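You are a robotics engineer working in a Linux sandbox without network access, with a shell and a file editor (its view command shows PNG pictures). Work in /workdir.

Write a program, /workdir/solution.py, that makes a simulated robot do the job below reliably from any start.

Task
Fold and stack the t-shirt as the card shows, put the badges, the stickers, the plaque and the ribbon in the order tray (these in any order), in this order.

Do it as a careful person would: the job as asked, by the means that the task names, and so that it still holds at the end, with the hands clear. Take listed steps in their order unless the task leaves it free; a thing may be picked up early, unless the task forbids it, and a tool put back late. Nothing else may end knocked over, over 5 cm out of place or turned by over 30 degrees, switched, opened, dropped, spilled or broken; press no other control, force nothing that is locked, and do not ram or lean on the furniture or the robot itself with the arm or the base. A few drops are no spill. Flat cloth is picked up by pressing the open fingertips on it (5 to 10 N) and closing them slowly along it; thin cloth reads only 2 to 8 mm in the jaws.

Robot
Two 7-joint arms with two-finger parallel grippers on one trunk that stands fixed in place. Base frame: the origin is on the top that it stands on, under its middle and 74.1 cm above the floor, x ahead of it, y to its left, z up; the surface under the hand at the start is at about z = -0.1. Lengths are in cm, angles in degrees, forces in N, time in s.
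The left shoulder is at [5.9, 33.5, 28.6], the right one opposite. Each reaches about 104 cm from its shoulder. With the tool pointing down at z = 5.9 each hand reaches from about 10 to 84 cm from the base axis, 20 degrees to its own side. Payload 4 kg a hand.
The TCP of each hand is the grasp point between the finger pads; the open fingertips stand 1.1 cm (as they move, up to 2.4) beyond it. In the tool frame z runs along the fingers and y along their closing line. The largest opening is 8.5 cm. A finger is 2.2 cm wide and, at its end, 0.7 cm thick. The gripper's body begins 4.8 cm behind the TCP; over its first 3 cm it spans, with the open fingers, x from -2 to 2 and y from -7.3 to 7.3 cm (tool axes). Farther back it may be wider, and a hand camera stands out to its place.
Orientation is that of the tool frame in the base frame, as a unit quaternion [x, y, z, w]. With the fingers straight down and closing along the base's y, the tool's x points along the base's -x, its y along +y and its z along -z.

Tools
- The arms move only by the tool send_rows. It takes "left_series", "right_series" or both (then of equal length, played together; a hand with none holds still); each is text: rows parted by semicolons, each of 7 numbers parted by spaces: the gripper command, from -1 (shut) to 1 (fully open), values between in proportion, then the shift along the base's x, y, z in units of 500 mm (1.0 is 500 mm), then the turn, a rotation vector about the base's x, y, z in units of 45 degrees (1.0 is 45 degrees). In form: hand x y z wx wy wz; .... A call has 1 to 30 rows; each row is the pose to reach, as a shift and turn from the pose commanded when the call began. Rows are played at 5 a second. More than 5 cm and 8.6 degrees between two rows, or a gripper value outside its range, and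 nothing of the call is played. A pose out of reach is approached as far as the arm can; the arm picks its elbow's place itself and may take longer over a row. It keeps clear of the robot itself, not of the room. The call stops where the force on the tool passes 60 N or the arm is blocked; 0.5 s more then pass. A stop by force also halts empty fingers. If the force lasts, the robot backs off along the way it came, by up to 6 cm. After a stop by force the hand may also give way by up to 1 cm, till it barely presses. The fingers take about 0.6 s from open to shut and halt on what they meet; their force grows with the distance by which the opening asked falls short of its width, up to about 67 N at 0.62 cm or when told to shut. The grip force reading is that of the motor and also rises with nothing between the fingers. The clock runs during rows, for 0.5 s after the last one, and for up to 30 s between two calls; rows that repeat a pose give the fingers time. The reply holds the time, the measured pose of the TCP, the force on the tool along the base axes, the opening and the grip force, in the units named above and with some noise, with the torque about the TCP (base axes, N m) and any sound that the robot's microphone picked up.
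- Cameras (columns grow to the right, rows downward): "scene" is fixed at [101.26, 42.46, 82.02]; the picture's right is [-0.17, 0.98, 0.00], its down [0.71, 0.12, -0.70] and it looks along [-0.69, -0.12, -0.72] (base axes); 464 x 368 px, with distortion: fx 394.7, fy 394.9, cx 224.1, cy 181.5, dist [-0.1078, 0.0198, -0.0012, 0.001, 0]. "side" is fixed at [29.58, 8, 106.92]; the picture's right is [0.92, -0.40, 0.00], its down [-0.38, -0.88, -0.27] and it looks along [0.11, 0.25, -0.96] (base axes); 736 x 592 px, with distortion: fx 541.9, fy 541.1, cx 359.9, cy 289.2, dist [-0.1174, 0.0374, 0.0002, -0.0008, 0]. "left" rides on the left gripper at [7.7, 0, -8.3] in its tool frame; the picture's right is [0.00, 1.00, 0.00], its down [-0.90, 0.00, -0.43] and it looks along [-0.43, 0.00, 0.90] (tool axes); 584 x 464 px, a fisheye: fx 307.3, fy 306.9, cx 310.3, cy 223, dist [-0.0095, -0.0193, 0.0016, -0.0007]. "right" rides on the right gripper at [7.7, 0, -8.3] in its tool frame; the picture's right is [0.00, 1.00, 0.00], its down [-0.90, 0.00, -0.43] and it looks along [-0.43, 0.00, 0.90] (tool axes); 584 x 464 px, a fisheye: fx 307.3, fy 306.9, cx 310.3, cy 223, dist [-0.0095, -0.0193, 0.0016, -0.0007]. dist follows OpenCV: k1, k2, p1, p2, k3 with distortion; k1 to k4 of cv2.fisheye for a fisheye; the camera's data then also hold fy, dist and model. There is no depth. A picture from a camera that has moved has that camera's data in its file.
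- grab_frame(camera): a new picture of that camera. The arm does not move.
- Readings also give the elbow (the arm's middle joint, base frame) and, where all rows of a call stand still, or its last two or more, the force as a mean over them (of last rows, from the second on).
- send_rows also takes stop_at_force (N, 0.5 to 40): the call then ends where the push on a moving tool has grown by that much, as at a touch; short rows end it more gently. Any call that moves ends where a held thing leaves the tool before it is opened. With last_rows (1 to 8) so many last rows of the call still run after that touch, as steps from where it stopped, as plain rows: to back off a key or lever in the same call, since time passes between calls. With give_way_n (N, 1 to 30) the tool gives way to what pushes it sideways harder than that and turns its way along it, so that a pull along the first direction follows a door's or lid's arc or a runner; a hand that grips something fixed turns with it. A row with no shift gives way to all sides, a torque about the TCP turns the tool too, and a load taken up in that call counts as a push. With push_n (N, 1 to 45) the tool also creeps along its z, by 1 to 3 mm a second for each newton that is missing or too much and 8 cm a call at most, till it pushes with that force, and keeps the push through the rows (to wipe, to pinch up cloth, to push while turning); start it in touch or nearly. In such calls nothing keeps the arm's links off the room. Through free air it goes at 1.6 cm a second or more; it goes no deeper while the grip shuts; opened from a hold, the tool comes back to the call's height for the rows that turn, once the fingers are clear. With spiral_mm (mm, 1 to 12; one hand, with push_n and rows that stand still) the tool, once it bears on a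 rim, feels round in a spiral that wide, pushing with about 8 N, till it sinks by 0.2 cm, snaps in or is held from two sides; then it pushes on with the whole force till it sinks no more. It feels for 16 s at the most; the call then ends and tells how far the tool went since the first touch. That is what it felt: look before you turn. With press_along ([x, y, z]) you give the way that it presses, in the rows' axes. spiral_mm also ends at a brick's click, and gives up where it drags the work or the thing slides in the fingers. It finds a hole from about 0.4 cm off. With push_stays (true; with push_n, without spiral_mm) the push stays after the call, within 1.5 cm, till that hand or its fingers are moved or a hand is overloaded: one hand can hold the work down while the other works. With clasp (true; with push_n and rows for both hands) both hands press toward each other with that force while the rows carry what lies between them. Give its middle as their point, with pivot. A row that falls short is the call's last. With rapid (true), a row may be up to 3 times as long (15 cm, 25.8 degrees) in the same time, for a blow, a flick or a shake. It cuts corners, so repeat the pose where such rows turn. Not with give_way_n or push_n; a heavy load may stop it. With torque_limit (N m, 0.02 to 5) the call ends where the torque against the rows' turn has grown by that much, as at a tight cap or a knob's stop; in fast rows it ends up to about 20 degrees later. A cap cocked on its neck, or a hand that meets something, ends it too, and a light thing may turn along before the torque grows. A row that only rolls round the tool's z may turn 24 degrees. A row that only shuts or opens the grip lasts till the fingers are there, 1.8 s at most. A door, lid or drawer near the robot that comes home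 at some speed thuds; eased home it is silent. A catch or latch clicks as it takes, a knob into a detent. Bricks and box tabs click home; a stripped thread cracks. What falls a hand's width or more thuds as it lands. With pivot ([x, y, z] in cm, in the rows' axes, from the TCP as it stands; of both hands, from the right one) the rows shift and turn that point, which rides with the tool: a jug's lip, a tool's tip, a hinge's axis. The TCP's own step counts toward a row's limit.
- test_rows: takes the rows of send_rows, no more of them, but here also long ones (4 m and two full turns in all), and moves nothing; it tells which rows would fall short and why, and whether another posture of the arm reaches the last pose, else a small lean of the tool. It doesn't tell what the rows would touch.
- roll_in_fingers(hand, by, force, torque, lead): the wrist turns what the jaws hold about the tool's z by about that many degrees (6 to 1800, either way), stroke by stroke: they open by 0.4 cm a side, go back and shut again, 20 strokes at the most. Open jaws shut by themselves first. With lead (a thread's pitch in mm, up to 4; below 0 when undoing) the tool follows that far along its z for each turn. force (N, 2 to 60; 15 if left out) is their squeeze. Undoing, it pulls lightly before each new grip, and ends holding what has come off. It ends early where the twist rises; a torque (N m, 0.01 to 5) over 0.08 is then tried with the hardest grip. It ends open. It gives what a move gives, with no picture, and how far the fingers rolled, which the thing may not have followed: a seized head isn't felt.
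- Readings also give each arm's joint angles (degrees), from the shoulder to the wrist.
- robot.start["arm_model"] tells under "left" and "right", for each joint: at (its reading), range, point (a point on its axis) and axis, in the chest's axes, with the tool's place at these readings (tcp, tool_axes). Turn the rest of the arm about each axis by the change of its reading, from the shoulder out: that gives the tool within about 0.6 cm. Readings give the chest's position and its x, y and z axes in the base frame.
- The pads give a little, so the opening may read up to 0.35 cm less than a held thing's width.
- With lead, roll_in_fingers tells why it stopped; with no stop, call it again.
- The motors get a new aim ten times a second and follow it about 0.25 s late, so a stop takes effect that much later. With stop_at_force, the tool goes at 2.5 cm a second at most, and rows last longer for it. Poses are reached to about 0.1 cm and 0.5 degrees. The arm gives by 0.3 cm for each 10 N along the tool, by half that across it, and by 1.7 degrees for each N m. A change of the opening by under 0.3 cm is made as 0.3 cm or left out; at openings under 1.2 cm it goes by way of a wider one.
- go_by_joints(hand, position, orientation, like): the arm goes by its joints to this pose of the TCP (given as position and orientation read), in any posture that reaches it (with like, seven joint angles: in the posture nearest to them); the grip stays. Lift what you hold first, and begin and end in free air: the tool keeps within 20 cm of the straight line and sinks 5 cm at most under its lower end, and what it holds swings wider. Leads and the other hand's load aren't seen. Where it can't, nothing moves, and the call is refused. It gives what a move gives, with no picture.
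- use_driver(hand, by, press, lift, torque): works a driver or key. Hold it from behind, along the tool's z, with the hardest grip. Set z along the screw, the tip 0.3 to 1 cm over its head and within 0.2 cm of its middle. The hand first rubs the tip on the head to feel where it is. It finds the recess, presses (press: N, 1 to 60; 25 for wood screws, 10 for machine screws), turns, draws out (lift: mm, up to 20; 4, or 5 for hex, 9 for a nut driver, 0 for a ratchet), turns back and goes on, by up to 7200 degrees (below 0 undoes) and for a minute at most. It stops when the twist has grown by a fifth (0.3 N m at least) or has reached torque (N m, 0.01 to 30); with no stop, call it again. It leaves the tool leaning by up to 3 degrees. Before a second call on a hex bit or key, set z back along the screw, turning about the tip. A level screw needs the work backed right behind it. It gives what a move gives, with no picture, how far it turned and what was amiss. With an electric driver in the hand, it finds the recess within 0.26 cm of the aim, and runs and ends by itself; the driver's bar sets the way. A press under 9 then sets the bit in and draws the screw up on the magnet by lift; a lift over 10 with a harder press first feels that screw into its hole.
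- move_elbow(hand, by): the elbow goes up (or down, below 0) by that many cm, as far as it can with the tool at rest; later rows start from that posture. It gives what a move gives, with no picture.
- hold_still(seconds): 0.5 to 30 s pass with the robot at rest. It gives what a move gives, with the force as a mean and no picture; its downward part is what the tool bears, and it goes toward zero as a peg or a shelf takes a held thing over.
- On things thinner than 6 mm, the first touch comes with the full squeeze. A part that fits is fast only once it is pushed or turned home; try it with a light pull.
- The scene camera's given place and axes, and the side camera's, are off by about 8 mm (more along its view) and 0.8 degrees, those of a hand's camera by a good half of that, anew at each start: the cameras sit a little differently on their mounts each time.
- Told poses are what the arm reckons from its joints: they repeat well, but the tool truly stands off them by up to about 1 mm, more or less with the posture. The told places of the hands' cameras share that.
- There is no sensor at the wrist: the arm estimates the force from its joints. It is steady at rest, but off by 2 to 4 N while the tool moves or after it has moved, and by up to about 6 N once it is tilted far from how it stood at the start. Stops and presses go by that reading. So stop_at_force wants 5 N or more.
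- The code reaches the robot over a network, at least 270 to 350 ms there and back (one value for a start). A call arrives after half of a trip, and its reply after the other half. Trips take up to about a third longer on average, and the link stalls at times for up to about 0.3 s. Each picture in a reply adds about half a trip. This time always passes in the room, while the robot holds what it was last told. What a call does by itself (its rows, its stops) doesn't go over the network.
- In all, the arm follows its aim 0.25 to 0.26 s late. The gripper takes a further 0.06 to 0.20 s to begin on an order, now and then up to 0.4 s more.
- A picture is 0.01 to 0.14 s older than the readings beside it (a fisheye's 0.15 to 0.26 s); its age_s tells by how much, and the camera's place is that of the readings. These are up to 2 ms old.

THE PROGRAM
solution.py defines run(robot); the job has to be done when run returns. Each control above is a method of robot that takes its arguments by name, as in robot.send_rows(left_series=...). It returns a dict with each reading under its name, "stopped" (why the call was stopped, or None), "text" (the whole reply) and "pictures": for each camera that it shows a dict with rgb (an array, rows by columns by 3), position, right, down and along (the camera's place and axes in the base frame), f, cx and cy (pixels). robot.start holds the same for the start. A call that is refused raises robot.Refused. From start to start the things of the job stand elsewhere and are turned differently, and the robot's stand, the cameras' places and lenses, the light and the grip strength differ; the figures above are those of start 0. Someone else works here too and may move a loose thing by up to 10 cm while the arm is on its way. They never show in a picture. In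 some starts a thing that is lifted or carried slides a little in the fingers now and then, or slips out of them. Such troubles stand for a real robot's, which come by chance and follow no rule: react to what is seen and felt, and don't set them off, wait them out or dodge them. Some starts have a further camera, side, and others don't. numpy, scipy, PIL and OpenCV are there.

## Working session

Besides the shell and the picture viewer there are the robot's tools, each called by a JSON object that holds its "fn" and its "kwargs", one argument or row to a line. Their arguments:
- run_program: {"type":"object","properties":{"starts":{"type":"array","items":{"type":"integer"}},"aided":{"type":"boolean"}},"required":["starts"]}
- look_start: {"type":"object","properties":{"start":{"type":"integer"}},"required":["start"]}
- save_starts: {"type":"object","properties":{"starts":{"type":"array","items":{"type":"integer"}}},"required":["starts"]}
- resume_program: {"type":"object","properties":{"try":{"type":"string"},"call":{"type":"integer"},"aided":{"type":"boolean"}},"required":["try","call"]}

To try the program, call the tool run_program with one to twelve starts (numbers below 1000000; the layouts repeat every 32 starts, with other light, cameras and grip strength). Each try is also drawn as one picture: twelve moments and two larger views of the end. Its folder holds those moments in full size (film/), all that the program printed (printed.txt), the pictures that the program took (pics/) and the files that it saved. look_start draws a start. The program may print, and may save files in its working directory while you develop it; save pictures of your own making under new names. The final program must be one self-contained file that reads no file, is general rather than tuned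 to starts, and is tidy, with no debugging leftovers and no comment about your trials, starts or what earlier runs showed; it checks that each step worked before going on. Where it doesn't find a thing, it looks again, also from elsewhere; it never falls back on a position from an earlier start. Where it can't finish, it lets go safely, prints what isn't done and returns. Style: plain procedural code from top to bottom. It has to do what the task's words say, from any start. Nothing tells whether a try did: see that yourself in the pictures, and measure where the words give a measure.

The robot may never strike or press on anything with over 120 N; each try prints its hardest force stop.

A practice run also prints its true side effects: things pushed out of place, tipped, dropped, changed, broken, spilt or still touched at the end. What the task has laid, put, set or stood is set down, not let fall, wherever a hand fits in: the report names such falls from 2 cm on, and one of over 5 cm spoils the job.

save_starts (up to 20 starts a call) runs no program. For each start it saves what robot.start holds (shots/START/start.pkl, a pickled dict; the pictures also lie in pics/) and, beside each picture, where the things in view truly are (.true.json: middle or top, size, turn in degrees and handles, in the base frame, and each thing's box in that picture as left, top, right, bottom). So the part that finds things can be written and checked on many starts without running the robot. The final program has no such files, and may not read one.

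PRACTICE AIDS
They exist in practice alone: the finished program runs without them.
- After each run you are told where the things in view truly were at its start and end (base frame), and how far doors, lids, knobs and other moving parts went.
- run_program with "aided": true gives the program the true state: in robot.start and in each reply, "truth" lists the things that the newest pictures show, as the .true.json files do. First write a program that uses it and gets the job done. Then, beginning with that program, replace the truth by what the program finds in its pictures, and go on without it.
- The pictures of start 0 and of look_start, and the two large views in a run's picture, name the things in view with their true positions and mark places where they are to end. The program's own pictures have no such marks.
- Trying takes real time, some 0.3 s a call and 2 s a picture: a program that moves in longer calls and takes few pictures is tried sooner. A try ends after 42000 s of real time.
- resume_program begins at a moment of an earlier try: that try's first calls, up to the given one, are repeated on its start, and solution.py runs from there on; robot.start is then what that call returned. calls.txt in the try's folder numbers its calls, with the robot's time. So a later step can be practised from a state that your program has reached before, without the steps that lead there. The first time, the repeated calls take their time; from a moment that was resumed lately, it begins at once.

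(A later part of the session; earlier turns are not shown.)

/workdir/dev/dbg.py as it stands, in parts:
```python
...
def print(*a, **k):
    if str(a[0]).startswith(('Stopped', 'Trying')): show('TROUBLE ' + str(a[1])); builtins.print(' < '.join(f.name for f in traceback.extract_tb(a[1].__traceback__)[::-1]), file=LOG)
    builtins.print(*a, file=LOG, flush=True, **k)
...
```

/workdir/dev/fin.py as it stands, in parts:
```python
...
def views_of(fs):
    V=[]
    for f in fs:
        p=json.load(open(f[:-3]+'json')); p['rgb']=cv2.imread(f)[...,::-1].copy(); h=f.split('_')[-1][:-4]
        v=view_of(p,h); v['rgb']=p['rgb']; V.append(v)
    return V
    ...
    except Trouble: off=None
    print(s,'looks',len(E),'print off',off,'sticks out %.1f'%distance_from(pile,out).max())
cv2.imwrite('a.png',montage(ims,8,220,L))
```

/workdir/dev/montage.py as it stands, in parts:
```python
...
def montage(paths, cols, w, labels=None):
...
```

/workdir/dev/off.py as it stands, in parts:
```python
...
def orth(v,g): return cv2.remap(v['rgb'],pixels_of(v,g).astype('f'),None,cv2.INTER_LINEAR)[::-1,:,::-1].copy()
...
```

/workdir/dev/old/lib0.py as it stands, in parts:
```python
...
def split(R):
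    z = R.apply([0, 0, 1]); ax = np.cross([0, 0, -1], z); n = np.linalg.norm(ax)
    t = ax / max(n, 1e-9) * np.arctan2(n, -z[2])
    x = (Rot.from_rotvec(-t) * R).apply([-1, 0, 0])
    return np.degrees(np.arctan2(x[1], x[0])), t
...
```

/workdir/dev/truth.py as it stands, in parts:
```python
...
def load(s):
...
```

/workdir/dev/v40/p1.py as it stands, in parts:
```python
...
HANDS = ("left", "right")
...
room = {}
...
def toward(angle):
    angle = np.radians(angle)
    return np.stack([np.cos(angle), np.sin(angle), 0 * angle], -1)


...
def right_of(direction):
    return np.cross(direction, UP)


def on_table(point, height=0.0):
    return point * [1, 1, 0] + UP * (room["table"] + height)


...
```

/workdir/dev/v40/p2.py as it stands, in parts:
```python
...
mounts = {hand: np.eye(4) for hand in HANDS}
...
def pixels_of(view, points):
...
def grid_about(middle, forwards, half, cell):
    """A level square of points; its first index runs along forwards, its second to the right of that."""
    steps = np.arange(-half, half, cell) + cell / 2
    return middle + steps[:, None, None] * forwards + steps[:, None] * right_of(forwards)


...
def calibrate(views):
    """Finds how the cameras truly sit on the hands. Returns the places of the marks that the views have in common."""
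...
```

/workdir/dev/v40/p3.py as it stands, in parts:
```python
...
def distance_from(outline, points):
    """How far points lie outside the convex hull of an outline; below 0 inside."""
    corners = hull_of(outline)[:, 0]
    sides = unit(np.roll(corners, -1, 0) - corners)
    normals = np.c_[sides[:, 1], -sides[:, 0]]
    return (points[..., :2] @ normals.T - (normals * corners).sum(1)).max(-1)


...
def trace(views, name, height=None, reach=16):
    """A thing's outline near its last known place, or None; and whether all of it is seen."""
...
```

{"fn": "run_program", "kwargs": {
  "starts": [3073,3079,3086,3088,3091,3092,3093,3095,3096,3101,3102,3103]
}}

```text
start 3073: the program ran to its end; ended at 852 s after 345 calls; force stops 0; side effects: none; picture: runs/040_start3073/film.png
truly, at the start (base frame, cm): green t-shirt middle [29.1, -14.9, 3.2], its own corners (two of the hem, then the upper outer ends) [[26.0, -22.2, 0.1], [28.5, -15.4, 0.1], [40.1, -14.8, 0.1], [19.8, -16.5, 0.1]], the middle of its top edge [34.8, -8.4, 0.5], 21% lying open; badges middle [42.7, -36.7, 1.5], turned 37.0 degrees; order tray top [61.4, -33.7, 0.4], turned -43.0 degrees; stickers middle [48.5, -40.5, 1.7], turned -39.0 degrees; plaque middle [52.6, -46.8, 1.1], turned 67.0 degrees; ribbon middle [59.6, -53.2, 1.3], turned -172.0 degrees; folded green t-shirt middle [33.5, -53.8, 3.0]; folded green t-shirt middle [33.3, -53.0, 1.0]; order tray middle [61.4, -33.7, 1.5], turned -43.0 degrees
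truly, at the end (base frame, cm): green t-shirt middle [33.0, -54.7, 4.8], its own corners (two of the hem, then the upper outer ends) [[35.8, -43.4, 4.8], [42.1, -49.9, 5.0], [34.4, -57.8, 4.7], [33.7, -54.4, 5.3]], the middle of its top edge [40.0, -47.3, 4.9], 28% lying open; badges middle [59.9, -35.2, 1.9], turned 47.0 degrees; order tray top [61.4, -33.7, 0.4], turned -43.0 degrees; stickers middle [65.7, -39.8, 2.1], turned -43.0 degrees; plaque middle [54.7, -31.1, 1.5], turned 137.0 degrees; ribbon middle [67.9, -34.6, 1.7], turned -155.0 degrees; order tray middle [61.4, -33.7, 1.5], turned -43.0 degrees; folded green t-shirt middle [33.6, -53.8, 2.8]; folded green t-shirt middle [33.4, -53.0, 0.9]
The t-shirt is on its pile and the four things are in the order tray.

start 3079: the program ran to its end; ended at 917 s after 357 calls; force stops 0; side effects: none; picture: runs/040_start3079/film.png
truly, at the start (base frame, cm): green t-shirt middle [25.5, -11.7, 2.9], its own corners (two of the hem, then the upper outer ends) [[20.2, -17.5, -0.1], [24.8, -11.9, -0.1], [35.9, -15.2, -0.2], [16.2, -10.0, -0.2]], the middle of its top edge [33.1, -7.4, 0.2], 21% lying open; badges middle [35.8, -33.5, 1.1], turned 44.0 degrees; order tray top [52.6, -26.4, 0.1], turned -24.0 degrees; stickers middle [42.6, -39.3, 1.2], turned -34.0 degrees; plaque middle [46.1, -45.0, 0.8], turned 40.0 degrees; ribbon middle [44.5, -58.1, 1.0], turned 173.0 degrees; folded green t-shirt middle [29.3, -52.4, 2.7]; folded green t-shirt middle [29.3, -51.5, 0.7]; order tray middle [52.6, -26.4, 1.1], turned -24.0 degrees
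truly, at the end (base frame, cm): green t-shirt middle [28.3, -53.1, 4.5], its own corners (two of the hem, then the upper outer ends) [[33.6, -44.4, 4.6], [37.1, -48.5, 4.7], [29.2, -54.3, 4.6], [28.9, -52.7, 5.5]], the middle of its top edge [35.7, -45.7, 4.5], 27% lying open; badges middle [56.6, -30.7, 1.5], turned -23.0 degrees; order tray top [52.6, -26.4, 0.1], turned -24.0 degrees; stickers middle [59.1, -25.3, 1.6], turned -73.0 degrees; plaque middle [49.1, -28.0, 1.1], turned 66.0 degrees; ribbon middle [52.2, -22.4, 1.4], turned 164.0 degrees; order tray middle [52.6, -26.4, 1.1], turned -24.0 degrees; folded green t-shirt middle [29.4, -52.4, 2.5]; folded green t-shirt middle [29.3, -51.5, 0.6]
The t-shirt is on its pile and the four things are in the order tray.

start 3086: the program ran to its end; ended at 913 s after 391 calls; force stops 0; side effects: none; picture: runs/040_start3086/film.png
truly, at the start (base frame, cm): green t-shirt middle [26.5, -11.5, 3.1], its own corners (two of the hem, then the upper outer ends) [[20.1, -16.2, 0.1], [25.7, -11.5, 0.1], [36.0, -17.1, 0.1], [17.7, -8.0, 0.1]], the middle of its top edge [34.8, -8.9, 0.5], 21% lying open; badges middle [40.8, -38.3, 1.3], turned 35.0 degrees; order tray top [57.0, -26.9, 0.4], turned -49.0 degrees; stickers middle [51.8, -43.7, 1.6], turned -27.0 degrees; plaque middle [54.3, -52.8, 1.0], turned 60.0 degrees; ribbon middle [48.0, -64.6, 1.4], turned -158.0 degrees; folded green t-shirt middle [31.5, -53.8, 3.0]; folded green t-shirt middle [31.4, -53.0, 1.0]; order tray middle [57.0, -26.9, 1.5], turned -49.0 degrees
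truly, at the end (base frame, cm): green t-shirt middle [30.4, -54.7, 4.8], its own corners (two of the hem, then the upper outer ends) [[34.2, -44.2, 5.0], [39.7, -48.9, 5.5], [28.5, -53.2, 5.3], [34.1, -56.0, 5.3]], the middle of its top edge [37.9, -46.7, 4.7], 27% lying open; badges middle [57.7, -32.4, 1.7], turned 41.0 degrees; order tray top [57.0, -26.9, 0.4], turned -49.0 degrees; stickers middle [63.0, -27.3, 2.0], turned -45.0 degrees; plaque middle [52.7, -27.5, 1.4], turned 41.0 degrees; ribbon middle [57.0, -22.6, 1.8], turned -146.0 degrees; order tray middle [57.0, -26.9, 1.5], turned -49.0 degrees; folded green t-shirt middle [31.5, -53.8, 2.7]; folded green t-shirt middle [31.4, -52.9, 0.9]
The t-shirt is on its pile and the four things are in the order tray.

start 3088: the program ran to its end; ended at 878 s after 337 calls; force stops 0; side effects: none; picture: runs/040_start3088/film.png
truly, at the start (base frame, cm): green t-shirt middle [34.4, -19.9, 3.0], its own corners (two of the hem, then the upper outer ends) [[28.9, -25.7, -0.1], [33.6, -20.1, -0.1], [44.7, -23.6, -0.1], [25.1, -18.1, -0.1]], the middle of its top edge [42.0, -15.8, 0.3], 21% lying open; badges middle [44.7, -41.9, 1.2], turned 38.0 degrees; order tray top [63.7, -36.2, 0.2], turned -16.0 degrees; stickers middle [50.9, -46.0, 1.4], turned -49.0 degrees; plaque middle [54.7, -52.5, 0.8], turned 34.0 degrees; ribbon middle [57.9, -60.0, 1.2], turned 59.0 degrees; folded green t-shirt middle [35.6, -59.1, 2.8]; folded green t-shirt middle [35.6, -58.3, 0.8]; order tray middle [63.7, -36.2, 1.3], turned -16.0 degrees
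truly, at the end (base frame, cm): green t-shirt middle [34.4, -60.2, 4.6], its own corners (two of the hem, then the upper outer ends) [[38.6, -47.5, 4.7], [42.5, -55.6, 3.9], [34.6, -61.1, 4.8], [34.1, -59.4, 5.5]], the middle of its top edge [42.6, -52.9, 4.0], 25% lying open; badges middle [62.0, -37.8, 1.6], turned -16.0 degrees; order tray top [63.7, -36.2, 0.2], turned -16.0 degrees; stickers middle [69.1, -39.2, 1.8], turned 10.0 degrees; plaque middle [68.5, -33.5, 1.2], turned -16.0 degrees; ribbon middle [60.3, -31.5, 1.6], turned 58.0 degrees; order tray middle [63.7, -36.2, 1.3], turned -16.0 degrees; folded green t-shirt middle [35.6, -59.1, 2.4]; folded green t-shirt middle [35.6, -58.2, 0.7]
The t-shirt is on its pile and the four things are in the order tray.

start 3091: the program ran to its end; ended at 847 s after 324 calls; force stops 0; side effects: none; picture: runs/040_start3091/film.png
truly, at the start (base frame, cm): green t-shirt middle [38.0, -21.8, 2.4], its own corners (two of the hem, then the upper outer ends) [[32.9, -27.9, -0.6], [37.2, -22.0, -0.6], [48.6, -24.9, -0.7], [28.6, -20.5, -0.7]], the middle of its top edge [45.4, -17.2, -0.3], 21% lying open; badges middle [49.9, -41.2, 0.6], turned 39.0 degrees; order tray top [70.9, -35.2, -0.4], turned -75.0 degrees; stickers middle [54.5, -49.3, 0.8], turned -33.0 degrees; plaque middle [62.6, -54.4, 0.3], turned 25.0 degrees; ribbon middle [57.3, -71.5, 0.4], turned -105.0 degrees; folded green t-shirt middle [44.2, -62.7, 2.2]; folded green t-shirt middle [44.1, -61.8, 0.2]; order tray middle [70.9, -35.2, 0.7], turned -75.0 degrees
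truly, at the end (base frame, cm): green t-shirt middle [42.9, -63.5, 4.1], its own corners (two of the hem, then the upper outer ends) [[47.4, -52.9, 4.2], [51.8, -57.5, 4.7], [42.6, -63.4, 3.6], [45.4, -64.4, 5.1]], the middle of its top edge [50.0, -56.2, 3.9], 27% lying open; badges middle [70.0, -41.1, 1.0], turned 105.0 degrees; order tray top [70.9, -35.2, -0.4], turned -75.0 degrees; stickers middle [75.5, -39.0, 1.2], turned -48.0 degrees; plaque middle [67.5, -33.5, 0.7], turned 15.0 degrees; ribbon middle [74.1, -31.7, 0.8], turned -74.0 degrees; order tray middle [70.9, -35.2, 0.7], turned -75.0 degrees; folded green t-shirt middle [44.2, -62.7, 2.0]
The t-shirt is on its pile and the four things are in the order tray.

start 3092: the program ran to its end; ended at 858 s after 338 calls; force stops 0; side effects: none; picture: runs/040_start3092/film.png
truly, at the start (base frame, cm): green t-shirt middle [32.0, -17.9, 2.7], its own corners (two of the hem, then the upper outer ends) [[25.9, -22.9, -0.4], [31.2, -18.0, -0.4], [41.8, -23.0, -0.4], [23.0, -14.9, -0.4]], the middle of its top edge [40.1, -14.8, 0.0], 21% lying open; badges middle [45.6, -35.7, 0.9], turned 42.0 degrees; order tray top [59.0, -27.1, -0.1], turned -35.0 degrees; stickers middle [51.5, -39.9, 1.0], turned -39.0 degrees; plaque middle [57.8, -46.5, 0.5], turned 44.0 degrees; ribbon middle [65.4, -52.1, 0.7], turned 51.0 degrees; folded green t-shirt middle [41.5, -56.8, 2.5]; folded green t-shirt middle [41.4, -55.9, 0.5]; order tray middle [59.0, -27.1, 1.0], turned -35.0 degrees
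truly, at the end (base frame, cm): green t-shirt middle [40.3, -57.4, 4.3], its own corners (two of the hem, then the upper outer ends) [[45.2, -47.3, 4.6], [49.3, -52.1, 4.7], [39.3, -57.5, 4.7], [43.4, -57.6, 5.0]], the middle of its top edge [47.9, -50.2, 4.2], 27% lying open; badges middle [63.2, -32.3, 1.4], turned -35.0 degrees; order tray top [59.0, -27.1, -0.1], turned -35.0 degrees; stickers middle [65.6, -27.5, 1.4], turned -14.0 degrees; plaque middle [56.7, -27.9, 0.9], turned 55.0 degrees; ribbon middle [52.1, -24.8, 1.1], turned 32.0 degrees; order tray middle [59.0, -27.1, 1.0], turned -35.0 degrees; folded green t-shirt middle [41.4, -56.8, 2.3]; folded green t-shirt middle [41.4, -55.9, 0.4]
The t-shirt is on its pile and the four things are in the order tray.

start 3093: the program ran to its end; ended at 811 s after 322 calls; force stops 0; side effects: none; picture: runs/040_start3093/film.png
truly, at the start (base frame, cm): green t-shirt middle [32.7, -23.8, 3.1], its own corners (two of the hem, then the upper outer ends) [[30.9, -31.5, 0.1], [32.2, -24.3, 0.1], [43.6, -21.8, 0.0], [23.8, -26.9, 0.0]], the middle of its top edge [37.3, -16.4, 0.4], 20% lying open; badges middle [62.9, -64.4, 1.3], turned -144.0 degrees; order tray top [65.0, -24.9, 0.3], turned -24.0 degrees; stickers middle [51.3, -38.7, 1.6], turned -9.0 degrees; plaque middle [63.7, -48.8, 0.9], turned 40.0 degrees; ribbon middle [74.6, -46.8, 1.3], turned -157.0 degrees; folded green t-shirt middle [48.3, -59.0, 2.9]; folded green t-shirt middle [48.1, -58.1, 0.9]
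truly, at the end (base frame, cm): green t-shirt middle [47.3, -58.8, 4.7], its own corners (two of the hem, then the upper outer ends) [[51.2, -49.0, 4.8], [55.6, -53.3, 5.5], [44.9, -57.6, 5.2], [51.1, -60.7, 5.1]], the middle of its top edge [54.1, -50.9, 4.7], 26% lying open; badges middle [70.4, -29.2, 1.7], turned 156.0 degrees; order tray top [65.2, -24.8, 0.3], turned -24.0 degrees; stickers middle [72.3, -23.8, 2.0], turned -18.0 degrees; plaque middle [62.4, -26.3, 1.3], turned 66.0 degrees; ribbon middle [66.0, -20.9, 1.7], turned 149.0 degrees; order tray middle [65.2, -24.8, 1.4], turned -24.0 degrees; folded green t-shirt middle [48.3, -58.9, 2.6]
The t-shirt is on its pile and the four things are in the order tray.

start 3095: the program ran to its end; ended at 866 s after 342 calls; force stops 0; side effects: none; picture: runs/040_start3095/film.png
truly, at the start (base frame, cm): green t-shirt middle [17.3, -16.9, 2.6], its own corners (two of the hem, then the upper outer ends) [[11.2, -22.0, -0.4], [16.5, -17.0, -0.4], [27.1, -21.9, -0.4], [8.3, -14.0, -0.4]], the middle of its top edge [25.4, -13.8, 0.0], 21% lying open; badges middle [45.8, -33.3, 1.0], turned 41.0 degrees; order tray top [64.9, -27.3, -0.2], turned -23.0 degrees; stickers middle [42.0, -41.0, 1.2], turned -42.0 degrees; plaque middle [50.9, -43.3, 0.5], turned 67.0 degrees; ribbon middle [47.5, -64.3, 0.7], turned -175.0 degrees; folded green t-shirt middle [32.7, -54.7, 2.5]; folded green t-shirt middle [32.6, -53.8, 0.5]
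truly, at the end (base frame, cm): green t-shirt middle [32.9, -56.5, 4.3], its own corners (two of the hem, then the upper outer ends) [[34.6, -44.8, 4.0], [42.5, -53.1, 4.3], [33.5, -56.4, 4.5], [35.5, -58.3, 4.9]], the middle of its top edge [39.2, -48.6, 4.0], 28% lying open; badges middle [68.8, -31.1, 1.3], turned -23.0 degrees; order tray top [64.9, -27.3, -0.2], turned -23.0 degrees; stickers middle [67.3, -24.6, 1.5], turned -50.0 degrees; plaque middle [61.2, -28.4, 0.9], turned 67.0 degrees; ribbon middle [59.5, -22.4, 1.1], turned -63.0 degrees; order tray middle [64.9, -27.3, 0.9], turned -23.0 degrees
The stack is left as it is: the shirt does not lie square on the pile
Not done: stacking it neatly

start 3096: the program ran to its end; ended at 971 s after 399 calls; force stops 0; side effects: none; picture: runs/040_start3096/film.png
truly, at the start (base frame, cm): green t-shirt middle [29.7, -20.7, 2.3], its own corners (two of the hem, then the upper outer ends) [[26.8, -28.1, -0.8], [29.0, -21.2, -0.8], [40.7, -20.3, -0.8], [20.4, -22.5, -0.8]], the middle of its top edge [35.2, -14.1, -0.4], 21% lying open; badges middle [47.4, -40.3, 0.5], turned 32.0 degrees; order tray top [68.9, -36.1, -0.5], turned -45.0 degrees; stickers middle [53.8, -45.1, 0.7], turned -25.0 degrees; plaque middle [62.4, -49.2, 0.2], turned 126.0 degrees; ribbon middle [62.0, -61.0, 0.4], turned -14.0 degrees; folded green t-shirt middle [40.9, -60.1, 2.1]; folded green t-shirt middle [40.8, -59.3, 0.1]; order tray middle [68.9, -36.1, 0.5], turned -45.0 degrees
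truly, at the end (base frame, cm): green t-shirt middle [40.2, -59.9, 4.0], its own corners (two of the hem, then the upper outer ends) [[44.7, -50.4, 4.2], [49.4, -56.7, 4.2], [40.0, -58.3, 3.9], [38.9, -59.7, 4.4]], the middle of its top edge [48.4, -52.9, 3.4], 28% lying open; badges middle [71.2, -42.0, 0.9], turned 46.0 degrees; order tray top [68.9, -36.1, -0.5], turned -45.0 degrees; stickers middle [76.3, -36.8, 1.1], turned -9.0 degrees; plaque middle [65.8, -37.4, 0.5], turned 136.0 degrees; ribbon middle [71.4, -34.0, 0.8], turned -44.0 degrees; order tray middle [68.9, -36.1, 0.5], turned -45.0 degrees; folded green t-shirt middle [40.9, -60.1, 1.9]; folded green t-shirt middle [40.8, -59.2, 0.0]
Trying again: the fingers missed the badges
The t-shirt is on its pile and the four things are in the order tray.

start 3101: the program ran to its end; ended at 839 s after 317 calls; force stops 0; side effects: none; picture: runs/040_start3101/film.png
truly, at the start (base frame, cm): green t-shirt middle [23.4, -7.9, 2.5], its own corners (two of the hem, then the upper outer ends) [[19.8, -15.0, -0.5], [22.8, -8.3, -0.5], [34.4, -8.7, -0.6], [14.0, -8.7, -0.6]], the middle of its top edge [29.7, -1.9, -0.1], 21% lying open; badges middle [43.1, -33.8, 0.7], turned 52.0 degrees; order tray top [60.6, -28.6, -0.3], turned -36.0 degrees; stickers middle [48.1, -40.0, 0.8], turned -55.0 degrees; plaque middle [50.3, -46.3, 0.3], turned 48.0 degrees; ribbon middle [57.6, -49.4, 0.7], turned 180.0 degrees; folded green t-shirt middle [33.1, -55.3, 2.3]; folded green t-shirt middle [33.1, -54.4, 0.3]; order tray middle [60.6, -28.6, 0.8], turned -36.0 degrees
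truly, at the end (base frame, cm): green t-shirt middle [32.5, -55.5, 4.2], its own corners (two of the hem, then the upper outer ends) [[37.5, -45.2, 4.4], [42.1, -54.2, 4.6], [31.2, -54.2, 4.5], [36.1, -56.6, 5.1]], the middle of its top edge [40.7, -48.9, 4.2], 28% lying open; badges middle [62.5, -33.6, 1.1], turned 54.0 degrees; order tray top [60.7, -28.6, -0.3], turned -36.0 degrees; stickers middle [66.6, -28.1, 1.2], turned -106.0 degrees; plaque middle [56.6, -29.8, 0.7], turned 53.0 degrees; ribbon middle [60.0, -24.4, 1.1], turned -111.0 degrees; order tray middle [60.7, -28.6, 0.8], turned -36.0 degrees; folded green t-shirt middle [33.1, -55.3, 2.1]
The t-shirt is on its pile and the four things are in the order tray.

start 3102: the program ran to its end; ended at 906 s after 366 calls; force stops 0; side effects: none; picture: runs/040_start3102/film.png
truly, at the start (base frame, cm): green t-shirt middle [33.3, -19.9, 2.5], its own corners (two of the hem, then the upper outer ends) [[28.2, -26.0, -0.6], [32.6, -20.1, -0.6], [43.9, -23.0, -0.6], [23.9, -18.6, -0.6]], the middle of its top edge [40.7, -15.3, -0.2], 20% lying open; badges middle [42.7, -37.6, 0.7], turned -172.0 degrees; order tray top [65.0, -34.2, -0.3], turned -71.0 degrees; stickers middle [48.2, -46.4, 0.9], turned 53.0 degrees; plaque middle [54.1, -50.7, 0.3], turned 50.0 degrees; ribbon middle [60.1, -54.6, 0.6], turned 92.0 degrees; folded green t-shirt middle [33.3, -56.6, 2.3]; folded green t-shirt middle [33.1, -55.7, 0.3]; order tray middle [65.0, -34.2, 0.7], turned -71.0 degrees
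truly, at the end (base frame, cm): green t-shirt middle [33.4, -56.7, 4.2], its own corners (two of the hem, then the upper outer ends) [[36.8, -46.6, 4.3], [40.6, -51.1, 4.6], [32.0, -55.2, 4.1], [36.4, -58.0, 4.7]], the middle of its top edge [39.8, -48.9, 4.1], 27% lying open; badges middle [65.0, -40.1, 1.1], turned -162.0 degrees; order tray top [65.3, -34.1, -0.3], turned -71.0 degrees; stickers middle [63.6, -34.3, 1.3], turned 57.0 degrees; plaque middle [65.5, -27.8, 0.6], turned 19.0 degrees; ribbon middle [69.2, -34.9, 0.9], turned 127.0 degrees; order tray middle [65.3, -34.1, 0.7], turned -71.0 degrees
Trying again: stopped in row 5 (right hand): the held thing left the tool; the commanded pose is now the measured one
The t-shirt is on its pile and the four things are in the order tray.

start 3103: the program ran to its end; ended at 959 s after 384 calls; force stops 0; side effects: none; picture: runs/040_start3103/film.png
truly, at the start (base frame, cm): green t-shirt middle [31.9, -22.7, 3.0], its own corners (two of the hem, then the upper outer ends) [[27.0, -28.9, 0.0], [31.1, -23.0, 0.0], [42.5, -25.5, -0.1], [22.5, -21.7, -0.1]], the middle of its top edge [39.1, -17.9, 0.4], 21% lying open; badges middle [43.4, -36.3, 1.3], turned 75.0 degrees; order tray top [68.3, -31.4, 0.2], turned -49.0 degrees; stickers middle [55.9, -39.2, 1.4], turned -21.0 degrees; plaque middle [58.3, -47.0, 0.8], turned 43.0 degrees; ribbon middle [64.6, -52.3, 1.1], turned 14.0 degrees; folded green t-shirt middle [40.1, -57.9, 2.8]; folded green t-shirt middle [40.0, -57.0, 0.8]
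truly, at the end (base frame, cm): green t-shirt middle [39.9, -58.2, 4.7], its own corners (two of the hem, then the upper outer ends) [[44.1, -48.6, 4.6], [48.1, -53.4, 4.7], [39.8, -59.6, 5.1], [37.3, -54.1, 4.7]], the middle of its top edge [47.2, -50.2, 4.0], 28% lying open; badges middle [70.8, -36.6, 1.7], turned 131.0 degrees; order tray top [68.4, -31.4, 0.2], turned -49.0 degrees; stickers middle [66.0, -31.0, 1.8], turned -41.0 degrees; plaque middle [74.0, -32.0, 1.2], turned 130.0 degrees; ribbon middle [65.3, -25.5, 1.5], turned 10.0 degrees; order tray middle [68.4, -31.4, 1.3], turned -49.0 degrees
Trying again: the fingers missed the plaque
The t-shirt is on its pile and the four things are in the order tray.
```

```bash
cd /workdir; for d in runs/040_*; do mkdir -p data/$(basename $d); cp -r $d/pics $d/calls.txt data/$(basename $d)/; done; cd dev; OMP_NUM_THREADS=1 python3 fin.py 040
```

```text
3073 looks 5 print off [ 0.4 -0.2] sticks out 1.7
3079 looks 5 print off [-0.7 -0.1] sticks out 1.1
3086 looks 5 print off [-0.4  0. ] sticks out 1.7
3088 looks 5 print off [-0.2  0.5] sticks out 1.4
3091 looks 5 print off [-1.3  0.2] sticks out 1.4
3092 looks 5 print off [-0.7 -0.3] sticks out 1.9
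3093 looks 5 print off [ 0.4 -1.3] sticks out 1.8
3095 looks 5 print off [0.3 1.6] sticks out 2.6
3096 looks 5 print off [ 0.7 -0.8] sticks out 2.0
3101 looks 5 print off [ 0.1 -0.5] sticks out 1.8
3102 looks 5 print off [1.2 0.4] sticks out 1.6
3103 looks 5 print off [ 0.8 -0.1] sticks out 1.4
```

View /workdir/dev/a.png

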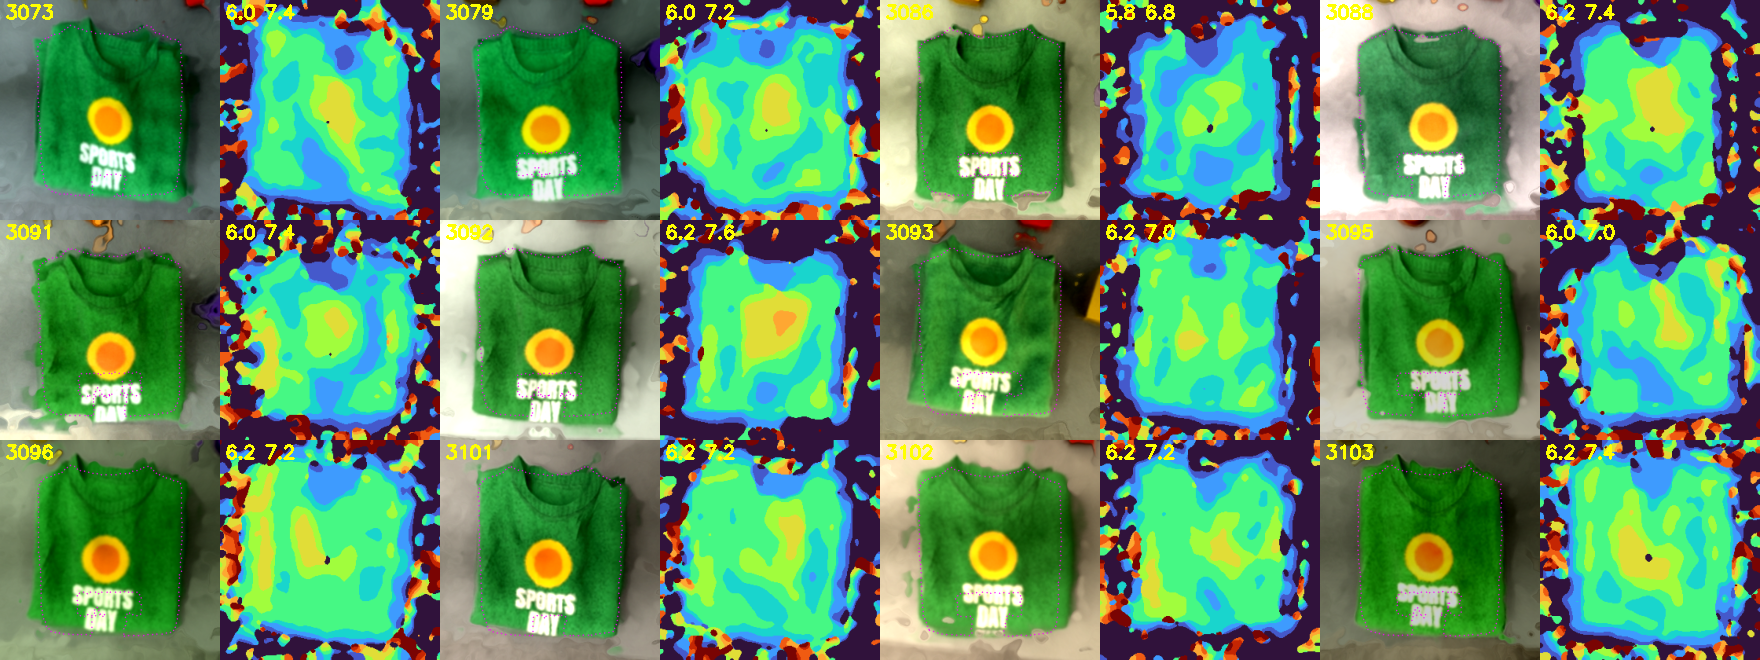

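```bash
cd /workdir/dev; cat > seq.py <<'E'
# seq.py run start...: top-down views of each four-sided look from the saved pictures
__name__='x'; exec(open('fin.py').read().split('for s in SS:')[0])
for s in SS:
    D=f'/workdir/data/{r}_start{s}/pics'
    fs=[f for f in sorted(glob.glob(D+'/*.png')) if f.endswith(('left.png','right.png')) and '/000' not in f]
    P=[json.load(open(f[:-3]+'json')) for f in fs]
    tip=np.array([np.array(p['position'])+np.array(p['along'])*12.94+np.array(p['down'])*2.33 for p in P])
    mounts.update({h:np.eye(4) for h in HANDS}); calibrate(views_of(fs[:10])); G=[]; i=10
    while i<len(fs)-3:
        if np.ptp(tip[i:i+4],axis=0).max()<2.5: G.append(i); i+=4
        else: i+=1
    room['table']=float(tip[G[0]:G[0]+4,2].mean()-25); G=[i for i in G[2:] if tip[i,2]>22][:8]
    for i in G:
        V=views_of(fs[i:i+4]); h=tip[i:i+4,2].mean()-room['table']; g=grid_about(on_table(tip[i:i+4].mean(0),6 if abs(h-27)<.7 else 1),toward(45.),28 if h>30 else 16,.14 if h>30 else .08)
        W=[cv2.remap(v['clear'],pixels_of(v,g).astype('f'),None,0)[::-1,:,None].astype('f') for v in V]
        im=sum(orth(v,g)*w*10.**-k for k,(v,w) in enumerate(zip(V,W)))/np.maximum(sum(w*10.**-k for k,w in enumerate(W)),1e-5)
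        ims.append(np.clip((im*130/np.median(im[150:250,150:250,1])-50)*1.6,0,255).astype('uint8')); L.append(f'{s} {i}')
    while len(ims)%8: ims.append(ims[0]*0); L.append('')
cv2.imwrite('a.png',montage(ims,8,240,L))
E
OMP_NUM_THREADS=1 python3 seq.py 040 3095 3093 3096; cp a.png b.png; OMP_NUM_THREADS=1 python3 seq.py 037 1030 1043; python3 -c "
import cv2,numpy as np; cv2.imwrite('a.png',np.vstack([cv2.imread('b.png'),cv2.imread('a.png')]))"
```

```text
(no output)
```

View /workdir/dev/a.png

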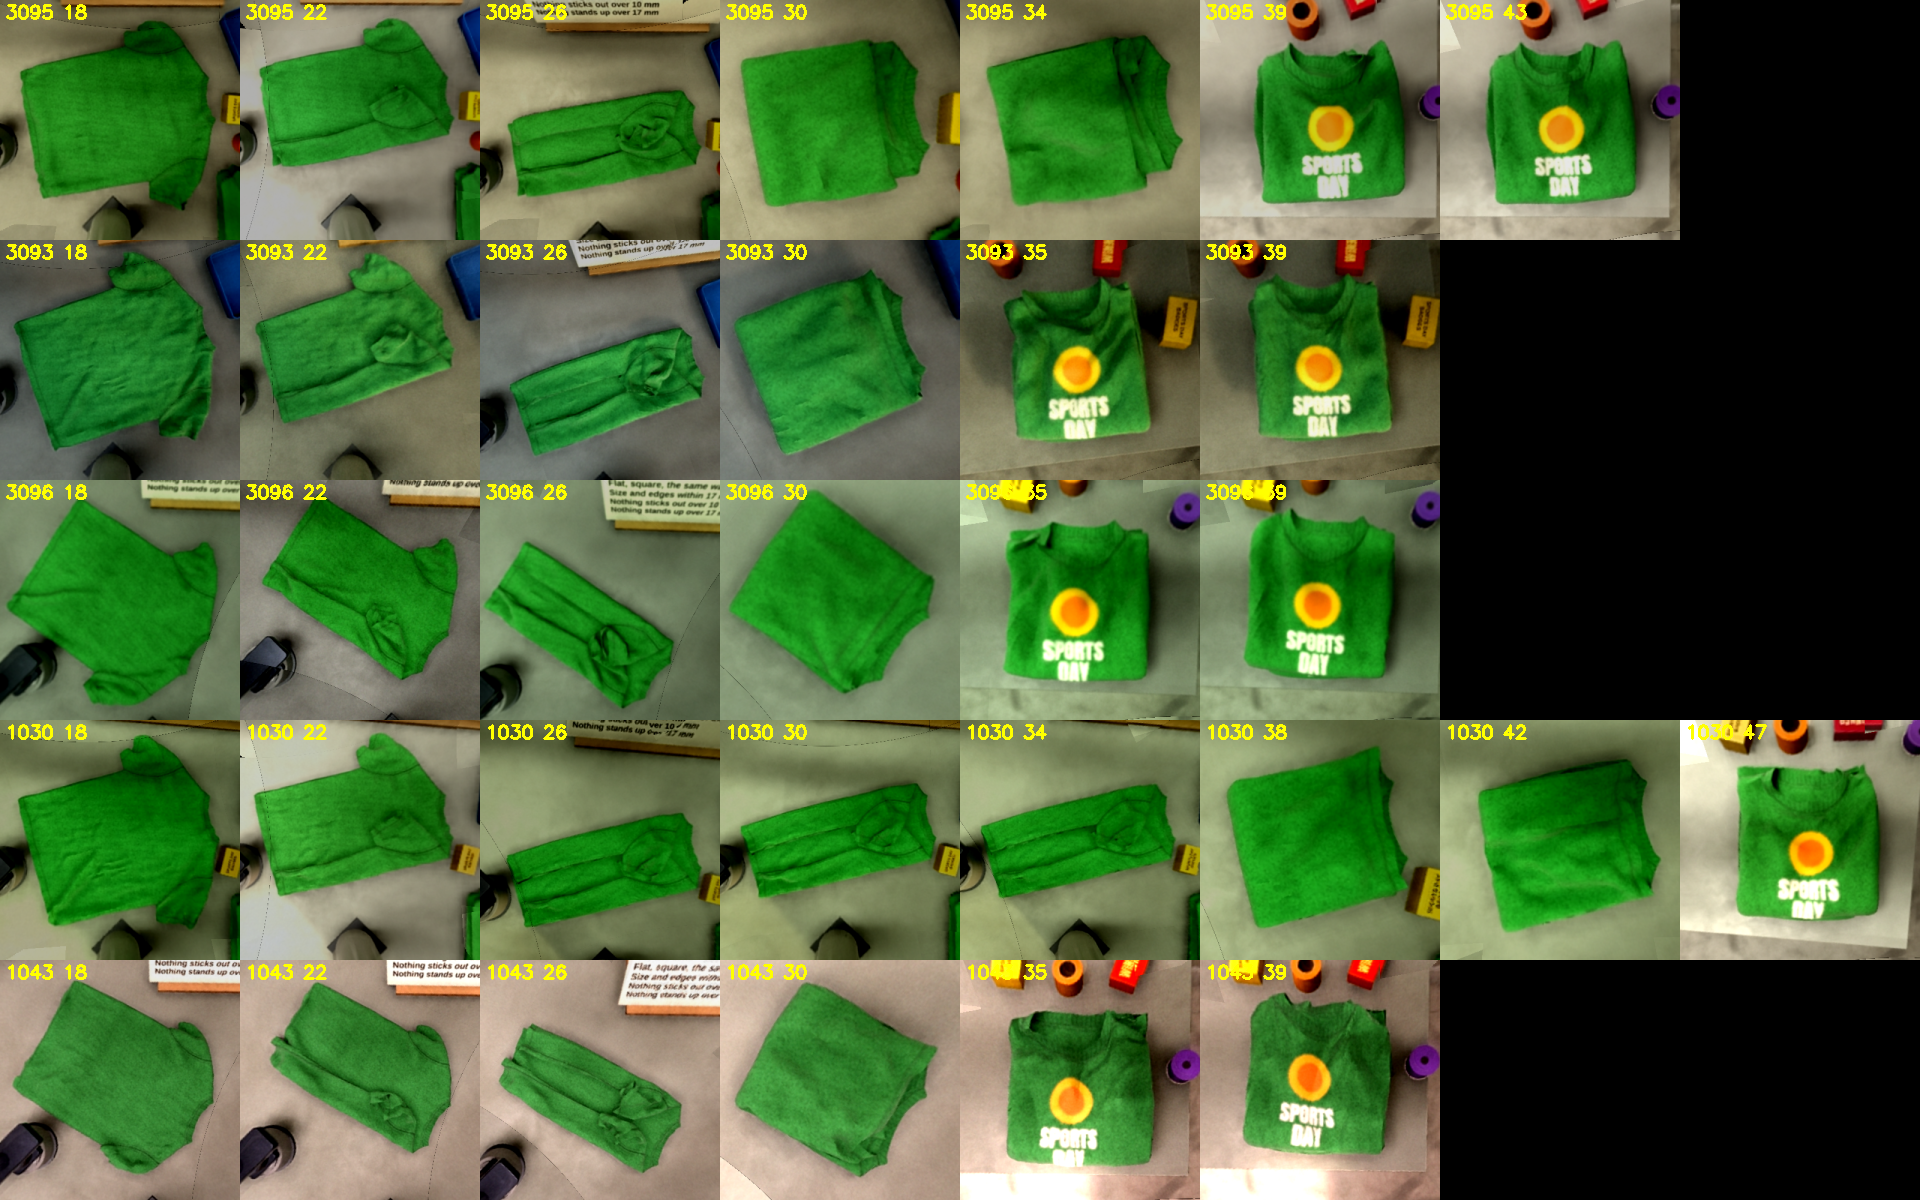

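```bash
cd /workdir; for d in runs/039_* runs/031_*; do cp -rn $d/pics data/$(basename $d)/; done; cd dev; python3 - <<'E'
s=open('fin.py').read()
s=s.replace("""    print(s,'looks',len(E),'print off',off,'sticks out %.1f'%distance_from(pile,out).max())""","""    W=np.array([-f,f,-right_of(f),right_of(f)]); ov=lambda o:(o@W.T).max(0)-(pile@W.T).max(0); o0=trace(views_of(fs[E[0]:E[0]+4]),'pile',4.8)[0]
    print(s,'print off',off,'overhang fold/neck/left/right: first',ov(o0),'last',ov(out),'pile',np.ptp(pile@A[:2].T,axis=0))""")
open('fin.py','w').write(s)
E
export OMP_NUM_THREADS=1; (python3 fin.py 037; python3 fin.py 031 100 106 108 115 121 124 395 66 73 85 92) > /tmp/o1 2>&1 & (python3 fin.py 039; python3 fin.py 040) > /tmp/o2 2>&1; wait; cat /tmp/o1 /tmp/o2 | sed 's/overhang fold.neck.left.right://; s/print off//'
```

```text
1026  [ 1.5 -0.8]  first [ 0.3 -0.3  0.8  0.6] last [-0.2  2.1  1.7  1.2] pile [21.7 18.2]
1029  [-0.3 -0.9]  first [0.5 0.  1.2 0.3] last [0.8 0.6 1.1 0.3] pile [21.4 18.1]
1030  [-0.2  1.6]  first [-0.2 -0.1 -0.3  1.9] last [-0.1 -0.2 -0.1  1.8] pile [21.5 18.1]
1032  [-1.  -0.4]  first [ 0.1 -0.3  0.6  0.1] last [ 0.1 -0.3  0.8  0.1] pile [21.5 18. ]
1034  [-0.2 -1.2]  first [ 0.3 -0.1  1.7  0.1] last [0.6 0.5 1.6 0.3] pile [21.5 18.3]
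1035  [-0.6 -0.4]  first [-0.6  4.6  1.5  0.1] last [-0.5  0.4 -0.4  0.5] pile [21.5 18.3]
1037  [-0.   0.4]  first [0.6 0.8 0.5 1.3] last [0.6 1.1 0.6 0.9] pile [21.5 18.2]
1039  [-0.5  0.5]  first [ 0.6 -0.1  0.3  0.9] last [0.7 0.1 0.5 0.7] pile [21.7 18.4]
1043  [ 1.3 -1.5]  first [ 1.  -0.7  1.   0.9] last [0.1 0.6 1.3 0.9] pile [21.4 18.2]
1052  [-1.2 -0.2]  first [ 1.  -0.6  1.1  0.4] last [ 1.1 -0.1  0.9  0.3] pile [21.6 18.2]
100  [-0.4  0.3]  first [ 0.1 -0.2  0.7  0.5] last [ 0.3 -0.2  0.5  0.2] pile [21.7 18.3]
106  [ 0.4 -1. ]  first [ 1.2 -0.7  0.7 -0.1] last [ 0.4  1.1  0.9 -0.3] pile [21.6 18.2]
108  [ 0.2 -0.8]  first [ 0.5 -0.2  0.9 -0.4] last [ 0.4  1.2  1.  -0. ] pile [21.4 18.2]
115  [-0.5 -0.3]  first [0.4 0.2 0.4 0.2] last [0.6 0.1 0.4 0. ] pile [21.3 18. ]
121  [ 0.7 -0.1]  first [-0.7  8.7  1.2  0.5] last [-0.4  0.9  0.5  0.8] pile [21.6 18.3]
124  [ 0.5 -0.1]  first [0.8 0.1 0.6 0.3] last [0.7 0.7 0.7 0. ] pile [21.3 18.1]
395  [-1.  -0.2]  first [-0.6  5.5  1.9  0. ] last [ 0.7 -0.6  0.2  0.3] pile [21.5 18.2]
66  [0.5 0.2]  first [ 0.4 -0.   0.1 -0.1] last [ 0.3  0.9  0.2 -0. ] pile [21.6 18.3]
73  [-0.1 -0.3]  first [ 0.4 -0.3  0.5  0.5] last [0.3 0.1 0.5 0.1] pile [21.6 18.3]
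85  [ 0.3 -0.5]  first [ 0.2  0.5  0.5 -0.2] last [ 0.1  0.8  0.4 -0.2] pile [21.4 18.2]
92  [-0.3 -0.2]  first [ 0.7 -0.2  0.9  0.5] last [1.  0.1 1.1 0.4] pile [21.6 18.2]
1024  [-0.5 -0.4]  first [ 0.3 -0.5 -0.   0.5] last [ 0.4 -0.2 -0.   0.4] pile [21.5 18.2]
1050  [-0.4 -0.4]  first [0.2 0.  0.6 1. ] last [0.3 0.3 0.6 1. ] pile [21.4 18.2]
2048  [-0.5  0.4]  first [ 0.3 -0.2  0.4  0.6] last [0.3 0.4 0.4 0.5] pile [21.5 18.2]
2051  [-0.8 -0.2]  first [ 0.9 -0.1  1.2  0.7] last [ 1.  -0.1  1.2  0.3] pile [21.5 18.3]
2052  [0.7 0.7]  first [0.6 0.  1.1 1.5] last [0.2 1.3 0.9 1. ] pile [21.8 18.5]
2057  [-0.5  0.2]  first [ 0.4 -0.3  1.   0.3] last [0.5 0.2 1.  0.1] pile [21.6 18.3]
2060  [-1.7  0.5]  first [ 0.6 -0.4 -0.1  0.8] last [ 0.7 -0.4  0.1  0.6] pile [21.7 18.3]
2061  [0.7 0.4]  first [0.2 0.7 0.1 1.5] last [0.2 1.3 0.2 1. ] pile [21.7 18.4]
2066  [-0.7 -0.1]  first [-0.7  1.9  0.7  1.3] last [ 0.5 -0.   0.5  1.1] pile [21.6 18.1]
2073  [-0.2  0.1]  first [-0.6  7.8  0.7  1.6] last [-0.5  0.7  1.   1. ] pile [21.6 18.3]
2074  [0.  0.4]  first [0.6 0.7 1.3 1.1] last [0.7 0.9 1.5 0.7] pile [21.3 18.1]
2075  [-1.8  0.6]  first [ 0.5 -0.3  0.7  1.4] last [ 0.7 -0.5  0.8  1.1] pile [21.5 18.3]
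3073  [ 0.4 -0.2]  first [ 1.3 -0.6  0.2  0.9] last [1.  0.8 0.6 0.9] pile [21.8 18.4]
3079  [-0.7 -0.1]  first [ 0.6 -0.4  0.7  0.5] last [0.6 0.1 0.9 0.3] pile [21.7 18.3]
3086  [-0.4  0. ]  first [0.5 0.  0.4 0.4] last [0.7 0.6 0.4 0.2] pile [21.4 18.1]
3088  [-0.2  0.5]  first [ 0.8 -0.1  0.1  0.4] last [ 1.1  0.1 -0.   0. ] pile [21.5 18.2]
3091  [-1.3  0.2]  first [ 0.3 -0.6  0.7  0.7] last [ 0.4 -0.4  0.8  0.6] pile [21.4 18.2]
3092  [-0.7 -0.3]  first [ 0.7 -0.3  1.   0.3] last [ 0.9 -0.   0.8  0.4] pile [21.5 18.2]
3093  [ 0.4 -1.3]  first [ 0.2 -0.3  1.  -0.5] last [ 0.1  1.7  1.1 -0.3] pile [21.4 18.2]
3095  [0.3 1.6]  first [ 0.4 -0.   0.   2.4] last [ 0.5  0.1 -0.1  2.3] pile [21.6 18.2]
3096  [ 0.7 -0.8]  first [ 0.2 -0.4  1.   0.4] last [-0.1  1.4  1.5  0.8] pile [21.7 18.3]
3101  [ 0.1 -0.5]  first [ 0.7 -0.4  0.3  0.7] last [0.5 1.3 0.9 0.7] pile [21.7 18.4]
3102  [1.2 0.4]  first [-0.5 -0.2  0.5  1.4] last [-0.7  1.3  0.3  1.5] pile [21.5 18.2]
3103  [ 0.8 -0.1]  first [0.4 0.3 0.5 0.7] last [0.3 1.3 0.2 0.6] pile [21.7 18.4]
```

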